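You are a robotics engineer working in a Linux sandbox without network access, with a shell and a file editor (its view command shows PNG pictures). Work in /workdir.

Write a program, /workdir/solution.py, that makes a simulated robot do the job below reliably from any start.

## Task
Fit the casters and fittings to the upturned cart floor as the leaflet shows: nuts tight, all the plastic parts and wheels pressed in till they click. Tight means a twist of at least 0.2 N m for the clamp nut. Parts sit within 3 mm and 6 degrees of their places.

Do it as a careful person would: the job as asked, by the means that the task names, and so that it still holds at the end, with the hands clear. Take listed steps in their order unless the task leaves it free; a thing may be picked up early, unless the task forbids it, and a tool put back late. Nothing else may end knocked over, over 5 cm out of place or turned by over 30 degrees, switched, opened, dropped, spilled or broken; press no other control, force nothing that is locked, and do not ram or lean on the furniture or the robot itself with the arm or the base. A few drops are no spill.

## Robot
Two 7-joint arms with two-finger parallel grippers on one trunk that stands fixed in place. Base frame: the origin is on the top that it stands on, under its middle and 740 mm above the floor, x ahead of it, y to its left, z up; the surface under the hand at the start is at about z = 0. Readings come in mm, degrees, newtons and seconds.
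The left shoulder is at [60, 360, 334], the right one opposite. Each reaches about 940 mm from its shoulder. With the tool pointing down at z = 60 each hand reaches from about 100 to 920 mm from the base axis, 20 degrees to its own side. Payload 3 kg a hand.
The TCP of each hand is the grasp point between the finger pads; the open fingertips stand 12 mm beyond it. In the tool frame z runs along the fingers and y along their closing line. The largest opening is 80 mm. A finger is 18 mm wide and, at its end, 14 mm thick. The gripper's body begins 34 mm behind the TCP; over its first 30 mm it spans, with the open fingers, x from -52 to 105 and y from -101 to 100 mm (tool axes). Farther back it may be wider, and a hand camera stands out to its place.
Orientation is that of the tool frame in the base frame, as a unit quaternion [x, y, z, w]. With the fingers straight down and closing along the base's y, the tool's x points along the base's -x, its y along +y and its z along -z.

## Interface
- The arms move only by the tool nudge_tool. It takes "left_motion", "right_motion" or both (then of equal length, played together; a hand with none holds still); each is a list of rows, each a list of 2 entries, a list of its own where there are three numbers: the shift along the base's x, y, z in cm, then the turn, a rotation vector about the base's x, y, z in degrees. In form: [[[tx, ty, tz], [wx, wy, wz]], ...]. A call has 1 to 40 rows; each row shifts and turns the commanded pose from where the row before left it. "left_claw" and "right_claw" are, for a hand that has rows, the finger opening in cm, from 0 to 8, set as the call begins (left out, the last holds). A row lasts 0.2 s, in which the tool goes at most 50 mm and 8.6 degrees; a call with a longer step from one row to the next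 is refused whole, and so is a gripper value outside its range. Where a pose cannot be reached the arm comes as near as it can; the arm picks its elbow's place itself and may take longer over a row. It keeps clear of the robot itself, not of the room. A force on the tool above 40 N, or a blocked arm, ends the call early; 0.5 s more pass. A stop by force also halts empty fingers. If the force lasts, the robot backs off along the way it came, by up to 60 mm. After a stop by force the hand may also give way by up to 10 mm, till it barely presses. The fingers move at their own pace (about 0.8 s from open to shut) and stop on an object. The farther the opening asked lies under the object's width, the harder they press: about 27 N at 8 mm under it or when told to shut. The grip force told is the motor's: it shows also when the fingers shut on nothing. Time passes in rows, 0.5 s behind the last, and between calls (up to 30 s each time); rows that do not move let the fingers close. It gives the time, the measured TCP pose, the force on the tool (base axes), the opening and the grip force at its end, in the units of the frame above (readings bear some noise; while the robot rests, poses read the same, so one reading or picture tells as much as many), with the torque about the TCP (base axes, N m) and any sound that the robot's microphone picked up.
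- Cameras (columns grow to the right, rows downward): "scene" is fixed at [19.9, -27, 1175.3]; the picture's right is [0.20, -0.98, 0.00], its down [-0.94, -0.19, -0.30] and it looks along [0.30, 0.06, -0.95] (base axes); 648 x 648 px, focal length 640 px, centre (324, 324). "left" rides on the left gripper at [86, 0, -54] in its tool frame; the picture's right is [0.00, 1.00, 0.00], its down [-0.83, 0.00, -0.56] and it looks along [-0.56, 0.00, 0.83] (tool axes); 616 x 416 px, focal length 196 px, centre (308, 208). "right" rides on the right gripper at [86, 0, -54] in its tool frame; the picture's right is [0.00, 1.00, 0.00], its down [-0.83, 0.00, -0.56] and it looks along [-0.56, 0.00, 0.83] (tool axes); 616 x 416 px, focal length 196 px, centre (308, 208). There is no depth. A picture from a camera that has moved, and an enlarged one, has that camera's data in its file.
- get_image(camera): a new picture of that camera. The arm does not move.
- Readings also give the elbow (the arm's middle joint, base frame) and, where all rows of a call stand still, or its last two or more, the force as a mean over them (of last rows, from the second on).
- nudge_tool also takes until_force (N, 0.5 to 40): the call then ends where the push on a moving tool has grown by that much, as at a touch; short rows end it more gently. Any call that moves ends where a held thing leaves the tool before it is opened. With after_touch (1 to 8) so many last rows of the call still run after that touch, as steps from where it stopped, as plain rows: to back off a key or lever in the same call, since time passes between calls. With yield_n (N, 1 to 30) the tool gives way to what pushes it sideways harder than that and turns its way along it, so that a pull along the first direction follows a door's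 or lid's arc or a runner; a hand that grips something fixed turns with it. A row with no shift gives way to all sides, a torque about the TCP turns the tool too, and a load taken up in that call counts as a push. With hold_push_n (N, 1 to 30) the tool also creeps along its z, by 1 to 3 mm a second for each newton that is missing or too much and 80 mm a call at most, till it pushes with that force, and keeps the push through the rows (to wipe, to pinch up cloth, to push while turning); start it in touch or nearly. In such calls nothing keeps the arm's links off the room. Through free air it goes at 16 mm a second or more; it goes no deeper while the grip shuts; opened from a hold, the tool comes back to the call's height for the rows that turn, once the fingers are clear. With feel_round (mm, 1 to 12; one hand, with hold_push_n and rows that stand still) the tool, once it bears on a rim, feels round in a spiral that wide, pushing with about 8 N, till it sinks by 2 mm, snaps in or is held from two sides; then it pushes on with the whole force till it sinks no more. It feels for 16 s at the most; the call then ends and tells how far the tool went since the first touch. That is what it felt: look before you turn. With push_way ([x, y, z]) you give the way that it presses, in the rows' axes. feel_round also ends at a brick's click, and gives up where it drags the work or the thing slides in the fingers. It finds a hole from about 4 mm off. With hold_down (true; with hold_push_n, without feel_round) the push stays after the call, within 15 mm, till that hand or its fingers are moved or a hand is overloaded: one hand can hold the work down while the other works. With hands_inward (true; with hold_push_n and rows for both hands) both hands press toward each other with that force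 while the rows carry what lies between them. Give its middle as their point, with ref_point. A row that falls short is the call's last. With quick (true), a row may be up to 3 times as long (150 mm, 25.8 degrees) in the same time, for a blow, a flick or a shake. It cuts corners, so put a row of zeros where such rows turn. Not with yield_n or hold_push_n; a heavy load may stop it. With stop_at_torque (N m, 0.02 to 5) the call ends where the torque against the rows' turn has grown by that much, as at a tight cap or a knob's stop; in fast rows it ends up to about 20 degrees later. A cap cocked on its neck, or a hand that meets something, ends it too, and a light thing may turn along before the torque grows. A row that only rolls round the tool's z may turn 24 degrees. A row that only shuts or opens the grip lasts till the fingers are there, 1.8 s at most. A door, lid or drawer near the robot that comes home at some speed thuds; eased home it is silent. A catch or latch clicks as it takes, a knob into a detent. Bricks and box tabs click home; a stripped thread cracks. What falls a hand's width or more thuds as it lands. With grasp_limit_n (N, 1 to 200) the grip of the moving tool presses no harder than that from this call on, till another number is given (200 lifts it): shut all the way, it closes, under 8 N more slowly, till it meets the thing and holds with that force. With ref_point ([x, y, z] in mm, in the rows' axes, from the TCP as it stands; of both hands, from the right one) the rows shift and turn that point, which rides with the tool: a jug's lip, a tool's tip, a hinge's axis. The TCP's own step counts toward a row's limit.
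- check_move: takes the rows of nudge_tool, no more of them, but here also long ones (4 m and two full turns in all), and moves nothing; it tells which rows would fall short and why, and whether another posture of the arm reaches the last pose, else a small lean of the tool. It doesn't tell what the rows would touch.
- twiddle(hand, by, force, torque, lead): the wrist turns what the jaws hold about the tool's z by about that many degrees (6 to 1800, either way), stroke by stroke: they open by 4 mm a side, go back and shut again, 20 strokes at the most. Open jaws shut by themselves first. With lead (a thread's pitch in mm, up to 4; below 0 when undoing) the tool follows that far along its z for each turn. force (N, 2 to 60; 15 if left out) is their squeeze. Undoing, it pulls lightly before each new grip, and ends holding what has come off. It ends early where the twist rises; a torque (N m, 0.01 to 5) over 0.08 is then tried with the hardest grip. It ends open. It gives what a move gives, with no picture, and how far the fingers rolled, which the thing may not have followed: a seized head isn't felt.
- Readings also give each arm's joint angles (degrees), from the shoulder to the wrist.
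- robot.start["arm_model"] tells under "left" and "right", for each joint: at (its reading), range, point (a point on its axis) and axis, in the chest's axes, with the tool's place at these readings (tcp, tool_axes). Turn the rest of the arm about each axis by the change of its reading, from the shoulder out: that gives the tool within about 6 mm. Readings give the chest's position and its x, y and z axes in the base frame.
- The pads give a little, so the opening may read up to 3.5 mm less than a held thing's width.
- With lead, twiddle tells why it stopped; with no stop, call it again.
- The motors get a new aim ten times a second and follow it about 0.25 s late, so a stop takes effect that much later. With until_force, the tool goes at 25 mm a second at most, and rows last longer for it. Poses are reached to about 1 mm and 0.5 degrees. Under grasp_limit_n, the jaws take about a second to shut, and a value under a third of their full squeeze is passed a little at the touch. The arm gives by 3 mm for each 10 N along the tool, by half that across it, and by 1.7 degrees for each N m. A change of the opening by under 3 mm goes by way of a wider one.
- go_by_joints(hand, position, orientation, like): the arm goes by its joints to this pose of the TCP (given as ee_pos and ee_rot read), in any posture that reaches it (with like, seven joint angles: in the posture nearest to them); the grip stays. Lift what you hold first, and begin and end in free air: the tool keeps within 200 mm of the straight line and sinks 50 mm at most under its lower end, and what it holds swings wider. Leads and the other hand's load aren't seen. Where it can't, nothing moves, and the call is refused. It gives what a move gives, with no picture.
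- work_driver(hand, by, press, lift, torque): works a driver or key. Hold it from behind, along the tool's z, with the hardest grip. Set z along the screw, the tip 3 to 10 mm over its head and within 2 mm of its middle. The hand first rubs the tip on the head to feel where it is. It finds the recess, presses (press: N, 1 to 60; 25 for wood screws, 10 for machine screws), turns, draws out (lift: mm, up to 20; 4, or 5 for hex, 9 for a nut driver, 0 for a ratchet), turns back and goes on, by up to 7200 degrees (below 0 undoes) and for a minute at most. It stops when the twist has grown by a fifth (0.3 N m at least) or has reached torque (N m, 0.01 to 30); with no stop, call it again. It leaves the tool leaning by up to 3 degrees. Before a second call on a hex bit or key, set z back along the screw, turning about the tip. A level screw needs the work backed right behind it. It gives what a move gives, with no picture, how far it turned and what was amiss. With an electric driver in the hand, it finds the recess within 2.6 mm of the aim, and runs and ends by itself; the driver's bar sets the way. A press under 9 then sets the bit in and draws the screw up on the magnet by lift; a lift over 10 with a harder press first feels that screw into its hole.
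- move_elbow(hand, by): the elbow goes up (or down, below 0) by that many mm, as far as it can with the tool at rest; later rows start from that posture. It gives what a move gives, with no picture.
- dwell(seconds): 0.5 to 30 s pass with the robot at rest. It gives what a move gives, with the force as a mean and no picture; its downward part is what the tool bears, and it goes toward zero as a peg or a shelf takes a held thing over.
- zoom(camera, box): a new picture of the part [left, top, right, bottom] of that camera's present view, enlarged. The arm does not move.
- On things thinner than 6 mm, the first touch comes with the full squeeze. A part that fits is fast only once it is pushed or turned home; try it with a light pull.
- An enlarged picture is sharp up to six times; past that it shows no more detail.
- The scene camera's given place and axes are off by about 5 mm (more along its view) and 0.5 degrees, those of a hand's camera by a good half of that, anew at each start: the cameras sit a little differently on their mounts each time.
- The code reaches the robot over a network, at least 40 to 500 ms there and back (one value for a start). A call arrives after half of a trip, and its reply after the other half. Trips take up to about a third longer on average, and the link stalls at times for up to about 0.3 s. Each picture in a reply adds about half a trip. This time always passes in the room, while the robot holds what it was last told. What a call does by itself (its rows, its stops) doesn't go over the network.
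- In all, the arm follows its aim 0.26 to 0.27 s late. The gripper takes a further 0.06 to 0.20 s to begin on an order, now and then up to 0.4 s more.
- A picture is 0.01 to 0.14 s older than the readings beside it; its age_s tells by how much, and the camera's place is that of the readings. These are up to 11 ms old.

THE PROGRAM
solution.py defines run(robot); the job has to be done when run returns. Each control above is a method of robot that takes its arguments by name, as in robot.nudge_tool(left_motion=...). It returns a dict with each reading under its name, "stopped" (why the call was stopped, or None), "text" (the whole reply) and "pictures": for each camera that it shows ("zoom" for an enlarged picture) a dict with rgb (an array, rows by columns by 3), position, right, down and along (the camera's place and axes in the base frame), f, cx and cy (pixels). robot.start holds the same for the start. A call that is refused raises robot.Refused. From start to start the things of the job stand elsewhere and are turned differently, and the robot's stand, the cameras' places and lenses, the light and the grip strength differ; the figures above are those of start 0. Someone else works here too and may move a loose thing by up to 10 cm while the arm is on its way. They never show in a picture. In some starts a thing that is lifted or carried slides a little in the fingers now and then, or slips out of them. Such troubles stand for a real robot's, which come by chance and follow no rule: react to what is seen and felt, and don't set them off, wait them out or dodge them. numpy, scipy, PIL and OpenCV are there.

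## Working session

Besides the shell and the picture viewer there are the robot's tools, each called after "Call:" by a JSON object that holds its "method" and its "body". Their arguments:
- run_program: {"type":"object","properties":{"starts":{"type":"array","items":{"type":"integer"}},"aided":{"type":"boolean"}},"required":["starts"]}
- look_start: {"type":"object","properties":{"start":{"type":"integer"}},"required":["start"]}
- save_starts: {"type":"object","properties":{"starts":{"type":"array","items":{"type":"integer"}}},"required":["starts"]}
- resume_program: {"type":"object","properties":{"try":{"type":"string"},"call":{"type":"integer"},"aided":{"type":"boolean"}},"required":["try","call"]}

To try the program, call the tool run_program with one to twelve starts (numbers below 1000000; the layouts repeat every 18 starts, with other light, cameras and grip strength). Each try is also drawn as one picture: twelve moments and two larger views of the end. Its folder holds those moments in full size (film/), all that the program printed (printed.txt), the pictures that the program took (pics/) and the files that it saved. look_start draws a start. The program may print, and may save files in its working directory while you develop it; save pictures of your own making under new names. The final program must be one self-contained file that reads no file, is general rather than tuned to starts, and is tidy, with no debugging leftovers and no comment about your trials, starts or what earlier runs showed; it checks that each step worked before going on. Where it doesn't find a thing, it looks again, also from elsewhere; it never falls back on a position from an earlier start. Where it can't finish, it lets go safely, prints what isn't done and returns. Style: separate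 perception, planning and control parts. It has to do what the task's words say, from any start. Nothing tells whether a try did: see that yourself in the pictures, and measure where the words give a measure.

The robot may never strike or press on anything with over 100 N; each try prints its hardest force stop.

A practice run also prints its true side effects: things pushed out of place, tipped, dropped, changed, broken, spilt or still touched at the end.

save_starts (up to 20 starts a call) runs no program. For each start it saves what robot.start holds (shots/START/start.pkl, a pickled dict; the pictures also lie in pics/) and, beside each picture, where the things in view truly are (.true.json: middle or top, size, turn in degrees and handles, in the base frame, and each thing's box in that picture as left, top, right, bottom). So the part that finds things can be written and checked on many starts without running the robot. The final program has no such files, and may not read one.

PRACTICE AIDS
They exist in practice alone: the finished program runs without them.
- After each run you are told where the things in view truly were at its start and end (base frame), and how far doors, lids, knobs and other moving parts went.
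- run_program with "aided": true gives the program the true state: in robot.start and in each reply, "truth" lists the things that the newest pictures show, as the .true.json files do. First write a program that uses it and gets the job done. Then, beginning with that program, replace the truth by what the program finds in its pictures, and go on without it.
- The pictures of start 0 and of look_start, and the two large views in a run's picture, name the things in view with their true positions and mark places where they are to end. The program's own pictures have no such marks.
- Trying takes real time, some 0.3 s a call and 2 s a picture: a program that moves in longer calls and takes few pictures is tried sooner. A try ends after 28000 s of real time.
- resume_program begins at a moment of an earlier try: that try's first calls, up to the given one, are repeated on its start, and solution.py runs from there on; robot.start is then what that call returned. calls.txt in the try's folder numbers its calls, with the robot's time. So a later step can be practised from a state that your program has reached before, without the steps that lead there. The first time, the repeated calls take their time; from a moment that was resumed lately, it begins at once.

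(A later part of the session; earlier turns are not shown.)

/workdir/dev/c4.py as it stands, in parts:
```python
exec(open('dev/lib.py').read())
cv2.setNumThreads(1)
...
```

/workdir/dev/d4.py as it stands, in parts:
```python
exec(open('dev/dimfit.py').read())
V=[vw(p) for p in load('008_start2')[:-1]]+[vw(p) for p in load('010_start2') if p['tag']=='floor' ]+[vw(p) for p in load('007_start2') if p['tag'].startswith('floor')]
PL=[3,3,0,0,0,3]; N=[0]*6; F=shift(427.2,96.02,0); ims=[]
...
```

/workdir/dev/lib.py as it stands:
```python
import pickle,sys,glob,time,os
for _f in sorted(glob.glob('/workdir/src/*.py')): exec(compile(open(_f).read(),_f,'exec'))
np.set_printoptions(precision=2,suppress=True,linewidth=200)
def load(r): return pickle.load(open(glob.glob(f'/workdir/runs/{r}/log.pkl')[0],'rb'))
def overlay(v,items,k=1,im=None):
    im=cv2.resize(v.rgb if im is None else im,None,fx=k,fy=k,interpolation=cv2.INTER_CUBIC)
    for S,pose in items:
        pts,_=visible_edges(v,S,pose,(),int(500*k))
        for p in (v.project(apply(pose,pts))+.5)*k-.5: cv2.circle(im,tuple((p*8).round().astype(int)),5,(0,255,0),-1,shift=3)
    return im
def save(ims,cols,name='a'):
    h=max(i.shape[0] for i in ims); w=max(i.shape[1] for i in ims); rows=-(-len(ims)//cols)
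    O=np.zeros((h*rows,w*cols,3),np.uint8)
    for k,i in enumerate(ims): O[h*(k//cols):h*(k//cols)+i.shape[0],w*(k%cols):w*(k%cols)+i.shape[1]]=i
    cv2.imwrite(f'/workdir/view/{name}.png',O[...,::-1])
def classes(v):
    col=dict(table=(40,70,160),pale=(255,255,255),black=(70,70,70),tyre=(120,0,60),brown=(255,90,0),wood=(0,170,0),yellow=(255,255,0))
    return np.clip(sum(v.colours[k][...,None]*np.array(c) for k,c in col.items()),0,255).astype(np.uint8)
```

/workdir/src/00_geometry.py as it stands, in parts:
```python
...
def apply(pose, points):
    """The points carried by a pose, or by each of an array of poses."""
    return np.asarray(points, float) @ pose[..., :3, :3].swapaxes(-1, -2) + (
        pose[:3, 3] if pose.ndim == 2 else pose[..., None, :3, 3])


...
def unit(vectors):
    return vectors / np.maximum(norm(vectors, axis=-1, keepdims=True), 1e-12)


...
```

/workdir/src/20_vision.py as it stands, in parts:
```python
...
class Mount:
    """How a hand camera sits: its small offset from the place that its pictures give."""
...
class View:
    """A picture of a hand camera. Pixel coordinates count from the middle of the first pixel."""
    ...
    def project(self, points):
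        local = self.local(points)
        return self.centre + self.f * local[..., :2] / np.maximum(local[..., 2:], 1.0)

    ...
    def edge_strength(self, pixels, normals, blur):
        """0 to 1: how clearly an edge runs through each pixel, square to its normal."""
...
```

View /workdir/view/a.png

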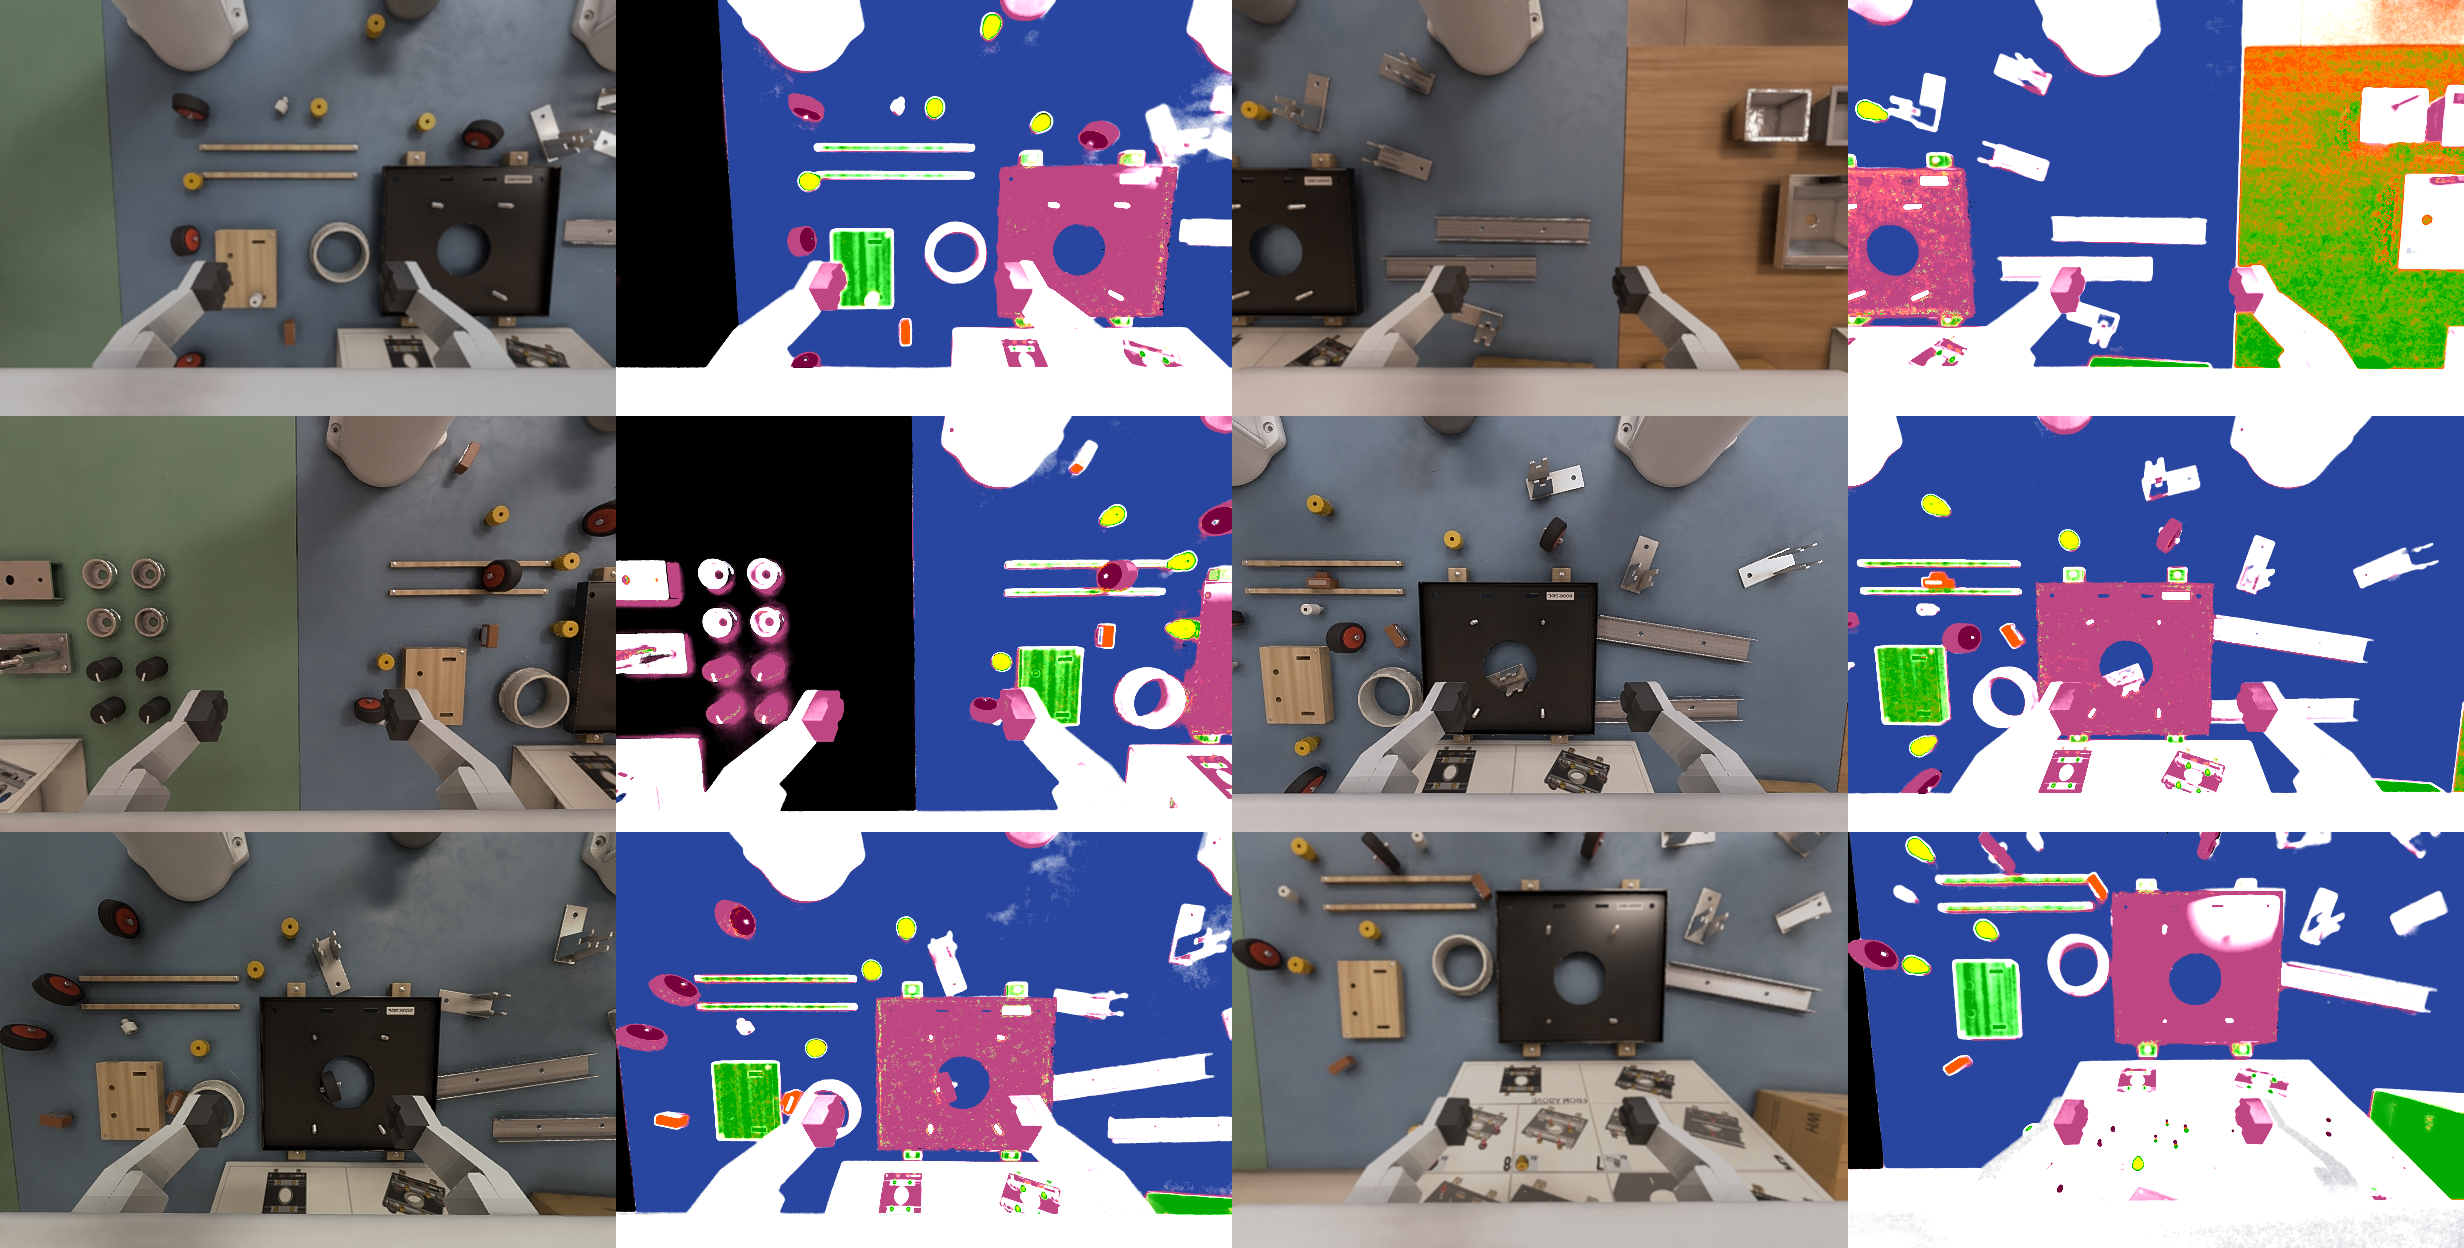

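```bash
cd /workdir && sed -i 's/visible_edges(v,S,pose,(),/visible_edges(v,S,pose,None,/' dev/lib.py && cat > dev/c5.py <<'E'
exec(open('dev/lib.py').read())
M={h:Mount() for h in HANDS}
M['left'].set([1.68,-1.03,1.65,0.09,-0.11,0.1]); M['right'].set([1.55,0.32,-4.12,0.025,-0.07,0.26])
for p in load('010_start2')+load('008_start2')[:2]:
    if p['tag'] in('finger','survey') and p['width'][p['cam']]>70:
        v=View(p,M[p['cam']],80); out=[]
        for s in(-1,1):
            for (a,b,n) in (((49.15,-3),(49.15,8),(1,0)),((54.2,-3),(54.2,8),(1,0)),((50,10.5),(53,10.5),(0,1)),((45,10.5),(48,10.5),(0,1)),((45,-4.7),(48,-4.7),(0,1))):
                P=np.array([[8.7,s*y,z] for y,z in np.linspace(a,b,8)]); N=np.array([0,s*n[0],n[1]]); t=np.linspace(-1.5,1.5,61)
                px=v.project(apply(v.tool,P[:,None]+t[:,None]*N)); nn=unit(px[:,-1]-px[:,0])[:,None]
                e=v.edge_strength(px,nn,1).mean(0); out.append(f"{np.dot(a,n)+t[e.argmax()]:.2f}({e.max():.1f})")
        print(p['cam'],p['tag'],*out)
E
python dev/c5.py
```

```text
right finger 49.05(0.8) 54.05(0.8) 9.85(0.8) 9.60(0.2) -5.75(0.5) 49.65(0.9) 54.50(0.8) 9.65(0.8) 9.35(0.3) -5.60(0.4)
left finger 49.15(0.8) 54.15(0.6) 9.45(0.8) 9.15(0.2) -6.20(0.4) 49.05(0.8) 54.25(0.6) 9.55(0.8) 9.30(0.4) -6.10(0.4)
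left survey 48.95(0.8) 54.55(0.8) 9.65(0.7) 9.40(0.5) -5.80(0.4) 48.95(0.8) 54.40(0.7) 10.10(0.7) 9.50(0.6) -5.65(0.4)
right survey 49.10(0.8) 54.15(0.7) 10.20(0.7) 9.55(0.6) -5.95(0.5) 49.55(0.9) 54.75(0.9) 10.30(0.9) 10.35(0.7) -5.00(0.6)
```

```bash
cd /workdir && ls && cat src/00_geometry.py
```

```text
dev
lst.py
mont.py
pics
runs
shots
solution.py
src
start0
tile.py
view
"""Fits the casters and fittings to the upturned cart floor, in the order of the leaflet.

Sections: geometry and models, perception, planning, control, the job.
Lengths are in mm, angles in degrees; a pose is a 4 x 4 matrix, in the base frame unless said otherwise.
"""
import itertools
from dataclasses import dataclass, field
from functools import cached_property

import cv2
import numpy as np
from scipy import ndimage
from scipy.spatial import ConvexHull
from scipy.spatial.transform import Rotation

# ======================================================================================================
# Geometry
# ======================================================================================================

HANDS = ("left", "right")
UP = np.array([0.0, 0.0, 1.0])
inv = np.linalg.inv
norm = np.linalg.norm


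def shift(x=0.0, y=0.0, z=0.0):
    pose = np.eye(4)
    pose[:3, 3] = x, y, z
    return pose


def turn(x=0.0, y=0.0, z=0.0):
    """The rotation by the rotation vector (x, y, z)."""
    pose = np.eye(4)
    pose[:3, :3] = cv2.Rodrigues(np.radians([float(x), float(y), float(z)]))[0]
    return pose


def rotation_of(pose):
    """The rotation vector of a pose."""
    return Rotation.from_matrix(pose[..., :3, :3]).as_rotvec(degrees=True)


def apply(pose, points):
    """The points carried by a pose, or by each of an array of poses."""
    return np.asarray(points, float) @ pose[..., :3, :3].swapaxes(-1, -2) + (
        pose[:3, 3] if pose.ndim == 2 else pose[..., None, :3, 3])


def moved(pose, step, about=None):
    """The pose shifted by step[:3] and turned by step[3:], along and about the outer axes."""
    about = pose[:3, 3] if about is None else about
    return shift(*(about + step[:3])) @ turn(*step[3:6]) @ shift(*-about) @ pose


def step_between(start, end):
    return np.r_[end[:3, 3] - start[:3, 3], rotation_of(end @ inv(start))]


def unit(vectors):
    return vectors / np.maximum(norm(vectors, axis=-1, keepdims=True), 1e-12)


def heading(vector):
    return np.degrees(np.arctan2(vector[1], vector[0]))


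def angle_between(a, b):
    return np.degrees(np.arccos(np.clip(unit(a) @ unit(b), -1, 1)))


def tool_pose(point, yaw=0.0, pitch=0.0):
    """Fingers down. At yaw 0 the camera is on the robot's side; a pitch above 0 raises the camera."""
    return shift(*point) @ turn(z=yaw) @ turn(y=180 - pitch)


def hull(points):
    """The triangles of a convex solid, wound outward."""
    solid = ConvexHull(np.asarray(points, float))
    triangles = solid.points[solid.simplices]
    normals = np.cross(triangles[:, 1] - triangles[:, 0], triangles[:, 2] - triangles[:, 0])
    inward = np.sum(normals * solid.equations[:, :3], axis=1) < 0
    triangles[inward] = triangles[inward][:, ::-1]
    return triangles


def box(xs, ys, zs, bevel=0.0):
    middle = np.mean([xs, ys, zs], axis=1)
    return hull([corner - bevel * np.sign(corner - middle) * (1 - keep)
                 for corner in np.array(list(itertools.product(xs, ys, zs)), float) for keep in np.eye(3)])


def skin(loops):
    """The triangles between successive closed loops of points."""
    a, d = np.asarray(loops[:-1], float), np.asarray(loops[1:], float)
    b, c = np.roll(a, -1, axis=1), np.roll(d, -1, axis=1)
    triangles = np.concatenate([np.stack([a, b, c], axis=2), np.stack([a, c, d], axis=2)]).reshape(-1, 3, 3)
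    return triangles[norm(np.cross(triangles[:, 1] - triangles[:, 0], triangles[:, 2] - triangles[:, 0]), axis=1) > 1e-9]


def circle(radius, z, x=0.0, y=0.0, sides=24):
    angles = np.arange(sides) * 2 * np.pi / sides
    return np.c_[x + radius * np.cos(angles), y + radius * np.sin(angles), np.full(sides, z)]


def rectangle(xs, ys, z):
    return np.array([[xs[0], ys[0], z], [xs[1], ys[0], z], [xs[1], ys[1], z], [xs[0], ys[1], z]], float)


def lathe(profile, x=0.0, y=0.0, sides=24):
    """The solid of revolution of (radius, z) pairs that run outward, upward and back in."""
    return skin([circle(radius, z, x, y, sides) for radius, z in profile])


def extrusion(outline, xs):
    """The prism along x over a counter-clockwise outline of (y, z) pairs."""
    loops = [np.array([(x, y, z) for y, z in outline], float) for x in xs]
    left, ears = list(range(len(outline))), []
    while len(left) > 2:
        for ear in zip(np.roll(left, 1), left, np.roll(left, -1)):
            corners = loops[0][list(ear)]
            sides = np.cross(np.roll(corners, -1, axis=0) - corners, loops[0][left][:, None] - corners)[..., 0]
            if np.all(sides > -1e-9, axis=1).sum() == 3 and sides[left.index(ear[2]), 0] > 1e-9:
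                ears.append(ear)
                left.remove(ear[1])
                break
    return np.concatenate([skin(loops), loops[0][np.array(ears)[:, ::-1]], loops[1][np.array(ears)]])


class Shape:
    """A triangle mesh with points sampled along its edges and along the lines (marks) drawn on it."""

    def __init__(self, *solids, marks=(), spacing=1.5, creases=True):
        self.triangles = np.concatenate(solids)
        self.corners = np.unique(self.triangles.reshape(-1, 3).round(4), axis=0)
        self.middle = (self.corners.min(axis=0) + self.corners.max(axis=0)) / 2
        self.radius = norm(self.corners - self.middle, axis=1).max()
        self.skin = surface(self.triangles, max(3.0, self.radius / 8))
        edges = [(*edge, creases and edge[2] @ edge[3] < 0.62) for solid in solids for edge in self._edges(solid)]
        for loop in marks:
            normal = unit(np.cross(loop[1] - loop[0], loop[2] - loop[1]))
            edges += [(a, b, normal, normal, True) for a, b in zip(loop, np.roll(loop, -1, axis=0))]
        rows = []
        for a, b, first, second, sharp in edges:
            count = max(1, round(norm(b - a) / spacing))
            rows += [np.r_[a + (b - a) * (i + 0.5) / count, unit(b - a), first, second, sharp] for i in range(count)]
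        self.points, self.tangents, self.first, self.second, sharp = np.split(np.array(rows), [3, 6, 9, 12], axis=1)
        self.sharp = sharp[:, 0] > 0

    @staticmethod
    def _edges(solid):
        normals = {}
        for triangle in solid:
            normal = unit(np.cross(triangle[1] - triangle[0], triangle[2] - triangle[0]))
            for ends in itertools.combinations(sorted(map(tuple, triangle.round(4) + 0.0)), 2):
                normals.setdefault(ends, []).append(normal)
        return [(np.array(a), np.array(b), *pair)
                for (a, b), pair in normals.items() if len(pair) == 2 and pair[0] @ pair[1] < 0.9995]


def surface(triangles, spacing):
    """Points all over the triangles."""
    points = []
    for a, b, c in triangles:
        count = int(np.ceil(max(norm(b - a), norm(c - a), norm(c - b)) / spacing * 1.5))
        i, j = np.triu_indices(count + 1)
        points.append(a + np.outer(i / count, b - a) + np.outer(1 - j / count, c - a))
    points = np.concatenate([triangles.reshape(-1, 3)] + points)
    return points[np.unique(np.round(points / spacing), axis=0, return_index=True)[1]]
```

```bash
cd /workdir && cat src/10_models.py
```

```text
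# ======================================================================================================
# Models of the hand, the work and the parts. A part's frame has z up as the part is fitted.
# ======================================================================================================

FINGER_TIP, PAD_HALF_WIDTH, PAD_ROOT = 12.4, 8.7, -5.1
FINGER = np.concatenate([
    hull([(side * x, y, z) for side in (-1, 1) for y in (0, 14.2)
          for x, z in ((PAD_HALF_WIDTH, PAD_ROOT), (PAD_HALF_WIDTH, 10.2), (6.5, FINGER_TIP))]),
    hull([(side * x, y, z) for side in (-1, 1)
          for x, y, z in ((9, 8, -5), (9, 15, -5), (10.5, 14, -25), (10.5, 26, -25), (10.5, 14, -34), (10.5, 26, -34))])])
FINGER_STRIPE = Shape(box((-PAD_HALF_WIDTH, PAD_HALF_WIDTH), (9.15, 14.2), (PAD_ROOT, 10.2)), spacing=0.5, creases=True)
PALM = box((-22, 22), (-101, 101), (-100, -34))
HAND_BODY = np.concatenate([
    PALM, box((-52, 0), (-18, 18), (-100, -45.6)), lathe([(48, -260), (48, -100)], sides=12),
    hull([(x, y, z) for y in (-14, 14) for x, z in ((95.5, -47.5), (109, -68), (91, -100), (22, -100), (22, -70), (76, -60))])])

FLOOR_TOP, FLOOR_UNDERSIDE, RIM_TOP, STUD_TOP = 17.0, 14.0, 27.0, 37.0
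FLOOR_XS, FLOOR_YS, HOLE_RADIUS, DOOR_LINE = (-137.1, 110.3), (-140.0, 140.0), 45.7, -118.1
STUDS = [(x, y) for x in (75.0, -75.0) for y in (55.0, -55.0)]
SLOTS = [(DOOR_LINE, y) for y in (36.0, -36.0)]
PIVOT_HOLES = [(DOOR_LINE, y) for y in (120.0, -120.0)]
RAIL_SHEET, FORK_SHEET, FORK_HOLE, FORK_PRONGS, AXLE_HEIGHT = 2.0, 2.5, -31.0, 24.0, 31.5


def floor_plate():
    corners = rectangle(FLOOR_XS, FLOOR_YS, FLOOR_TOP)
    border = np.concatenate([np.linspace(a, b, 12, endpoint=False) for a, b in zip(corners, np.roll(corners, -1, axis=0))])
    hole = np.roll(circle(HOLE_RADIUS, FLOOR_TOP, sides=48), -30, axis=0)
    return skin([border, hole, hole - 0.8 * UP, hole * [1.2, 1.2, 1] - 0.8 * UP])


FLOOR_MARKS = ([rectangle((x - 3.3, x + 3.3), (y - 11.4, y + 11.4), FLOOR_TOP - 0.3) for x, y in SLOTS]
               + [circle(4.8, FLOOR_TOP - 0.3, x, y) for x, y in PIVOT_HOLES]
               + [rectangle((-124.5, -111.7), (60.6, 105.5), FLOOR_TOP + 0.1)])
FLOOR_FACE = Shape(floor_plate(), *[lathe([(3.15, FLOOR_TOP), (3.15, STUD_TOP - 1.6), (1.6, STUD_TOP), (0, STUD_TOP)], x, y, 16)
                                    for x, y in STUDS], marks=FLOOR_MARKS, creases=False)
FLOOR_RIM = skin([rectangle(np.add(FLOOR_XS, (inset, -inset)), np.add(FLOOR_YS, (inset, -inset)), z)
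                  for inset, z in ((0, FLOOR_TOP - 2), (0, RIM_TOP), (2, RIM_TOP), (2, FLOOR_TOP))])


@dataclass
class Hold:
    """A way to pinch a part: across axis, with the pads somewhere on the patch (points of the middle plane)."""
    patch: np.ndarray
    axis: np.ndarray
    width: float
    cost: float = 0.0


def holds_across(yaws, width, along, heights, across=0.0, cost=0.0):
    """Holds that close along the part's y turned by each yaw; the patch spans along and heights."""
    patch = np.array([(x, across, z) for x in np.arange(along[0], along[1] + 0.1, 1.5)
                      for z in np.arange(heights[0], heights[1] + 0.1)])
    return [Hold(apply(turn(z=yaw), patch), turn(z=yaw)[:3, 1], width, cost) for yaw in yaws]


@dataclass(eq=False)
class Kind:
    name: str
    shape: Shape
    colours: tuple
    count: int = 1
    yaws: tuple = (0, 180)                           # the turns about z that leave it alike
    tilts: tuple = ((0, 0, 0),)                      # the ways in which it can lie; it is fitted in the first
    holds: list = field(default_factory=list)
    balance: tuple = (0.0, 0.0, 0.0)                 # the centre of mass
    reversible: bool = False                         # alike when turned over
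    raised: float = 0.0                              # the height of its lowest point at rest

    def __post_init__(self):
        self.likes = np.array([turn(z=yaw) @ turn(x=flip) for yaw in self.yaws for flip in (0, 180)[:1 + self.reversible]])
        self.rests = []
        for tilt in self.tilts:
            x, y, _ = apply(turn(*tilt), self.shape.middle)
            self.rests.append(shift(-x, -y, self.raised - apply(turn(*tilt), self.shape.corners)[:, 2].min()) @ turn(*tilt))

    def period(self, rest):
        """The least turn about the vertical after which it looks the same."""
        return next(yaw for yaw in (15, 180, 360)
                    if np.abs(rest @ self.likes - turn(z=yaw) @ rest)[:, :3, :3].max(axis=(1, 2)).min() < 0.01)

    def lie(self, pose):
        """The index of the way of lying that is nearest to a pose."""
        return int(np.argmax([((pose @ self.likes)[:, 2, :3] @ rest[2, :3]).max() for rest in self.rests]))


@dataclass(eq=False)
class Thing:
    kind: Kind
    pose: np.ndarray
    fitted: bool = False

    @property
    def middle(self):
        return apply(self.pose, self.kind.shape.middle)

    @property
    def triangles(self):
        return apply(self.pose, self.kind.shape.triangles)


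def fork_shape():
    half = [(18, FORK_SHEET), (13, 39.8), (6.4, 39.8), (4.3, 36.5), (4.3, 27.5)]
    outline = [(FORK_PRONGS + y, z) for y, z in half + [(-y, z) for y, z in half[::-1]]]
    return Shape(box((-17, 17), (-45, 45), (0, FORK_SHEET)), extrusion(outline, (-15, -12)), extrusion(outline, (12, 15)),
                 marks=[circle(3.75, FORK_SHEET + 0.02, 0, FORK_HOLE)], spacing=1.0)


def wheel_shape():
    half = [(0, 16.8), (4, 16.8), (4, 10.7), (17.1, 10.7), (17.1, 10.4), (22.4, 10.4), (24.9, 8)]
    return Shape(lathe([(radius, -z) for radius, z in half] + half[::-1], sides=32), spacing=1.0)


ROUND = tuple(range(0, 360, 15))
RING = Kind("ring", Shape(lathe([(41, 0), (44.8, 0), (44.8, 8), (50.8, 8), (50.8, 11), (44.8, 11), (44.8, 28), (41, 28),
                                 (41, 0)], sides=48)),
            ("pale",), 1, ROUND, ((0, 0, 0), (180, 0, 0)), holds_across(ROUND, 4, (-6, 6), (13, 28), 43), (0, 0, 13))
CATCH = Kind("door catch", Shape(box((-18.9, 18.9), (-7.8, 7.8), (10, 24.7), 0.55), box((-10.9, 10.9), (-2.75, 2.75), (3, 10)),
                                 box((-9.3, 9.3), (-1.7, 1.7), (0, 3)), box((-14, 14), (-8.2, 8.2), (13.3, 21)), spacing=0.7),
             ("brown",), 2, (0, 180), ((0, 0, 0), (0, 48, 0), (90, 0, 0), (0, 90, 0), (180, 0, 0)),
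             holds_across([0], 16, (-12, 12), (11, 24)) + holds_across([90], 38, (-6, 6), (11, 24)), (0, 0, 16))
BUSH = Kind("pivot bush", Shape(lathe([(0, 0), (3.7, 0), (4.6, 2), (4.6, 10), (8.2, 10), (9, 10.8), (9, 22.8), (8, 23.8), (0, 23.8)]),
                                marks=[circle(3, 23.85)], spacing=0.7),
            ("pale",), 2, ROUND, ((0, 0, 0), (64, 0, 0), (90, 0, 0), (180, 0, 0)),
            holds_across(ROUND[:12], 18, (0, 0), (11, 23)), (0, 0, 15))
RAIL = Kind("axle rail", Shape(extrusion([(-20, 0), (20, 0), (20, 13.8), (18, 13.8), (18, RAIL_SHEET), (-18, RAIL_SHEET),
                                          (-18, 13.8), (-20, 13.8)], (-134, 134)),
                               marks=[circle(3.75, RAIL_SHEET + 0.02, x) for x in (-55, 55)]),
            ("pale",), 2, (0, 180), ((0, 0, 0),),
            [hold for x in (0, -25, 25, -40, 40) for hold in holds_across([0], 40, (x - 9, x + 9), (1, 13))
             + holds_across([0, 180], 2, (x - 9, x + 9), (3, 13), 19, cost=10)], (0, 0, 4))
FORK = Kind("caster fork", fork_shape(), ("pale",), 4, (0,), ((0, 0, 0), (0, 87, 0), (0, -87, 0), (-147, 0, 0), (180, 0, 0)),
            holds_across([90], 30, (11, 32), (12, 34)), (0, 11, 10))
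NUT = Kind("clamp nut", Shape(lathe([(3.4, 0), (8, 0), (8, 10), (12.9, 10), (12.9, 21.4), (12.6, 21.7), (3.4, 21.7), (3.4, 0)]),
                              spacing=0.7),
           ("yellow",), 4, ROUND, ((0, 0, 0), (64, 0, 0), (90, 0, 0), (180, 0, 0)),
           holds_across(ROUND[:12], 26, (0, 0), (10, 22)), (0, 0, 13))
WHEEL = Kind("wheel", wheel_shape(), ("black", "red"), 4, ROUND, ((90, 0, 0), (19, 0, 0), (0, 0, 0)),
             [Hold(np.concatenate([circle(radius, 0, sides=60) for radius in range(10, 23, 2)]), UP, 21)]
             + holds_across(ROUND[:12], 50, (0, 0), (-8, 8), cost=15), reversible=True)
PARTS = (RAIL, RING, FORK, WHEEL, NUT, CATCH, BUSH)

FLOOR = Kind("cart floor", Shape(FLOOR_FACE.triangles, FLOOR_RIM, marks=FLOOR_MARKS, spacing=3, creases=False), ("black",),
             yaws=(0,), raised=FLOOR_TOP - 2)
BATTENS = Kind("battens", Shape(*[box((-163, 137), (y - 15, y + 15), (0, FLOOR_UNDERSIDE)) for y in (-85, 85)], spacing=4),
               ("wood", "pale"))
LEAFLET = Kind("leaflet", Shape(skin([rectangle((z * 0.525, 188 - z * 0.19), (-210, 210), z) for z in np.linspace(0, 262, 27)]),
                                hull(np.r_[rectangle((1, 187), (-209, 209), 0), rectangle((0, 188), (-210, 210), 0.1)]),
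                                spacing=5), ("pale", "black", "yellow", "brown", "red", "wood"), yaws=(0,))
CARTON = Kind("carton", Shape(box((-80, 80), (-110, 110), (0, 110)), spacing=4), ("wood", "brown", "yellow"))
BLOCK = Kind("block", Shape(box((-66.2, 66.2), (-50.1, 50.1), (0, 16)), spacing=2), ("wood",))
STRIPS = Kind("strips", Shape(*[box((x - 4.2, x + 4.2), (-131.6, 131.6), (0, 8)) for x in (-23, 23)], spacing=2),
              ("wood", "pale"))
ARM_FOOT = Kind("arm foot", Shape(lathe([(0, 0), (72, 0), (72, 140), (60, 150), (60, 300), (0, 300)]),
                                  hull([(x, side * y, z) for side in (-1, 1) for z in (0, 20) for x, y in ((25, 75), (-20, 97), (-150, 60))]),
                                  spacing=10), ("pale", "black"))
POST_FOOT = Kind("post", Shape(lathe([(0, 0), (47, 0), (47, 15), (12, 15), (12, 300), (0, 300)]), spacing=10), ("pale", "black"))
```

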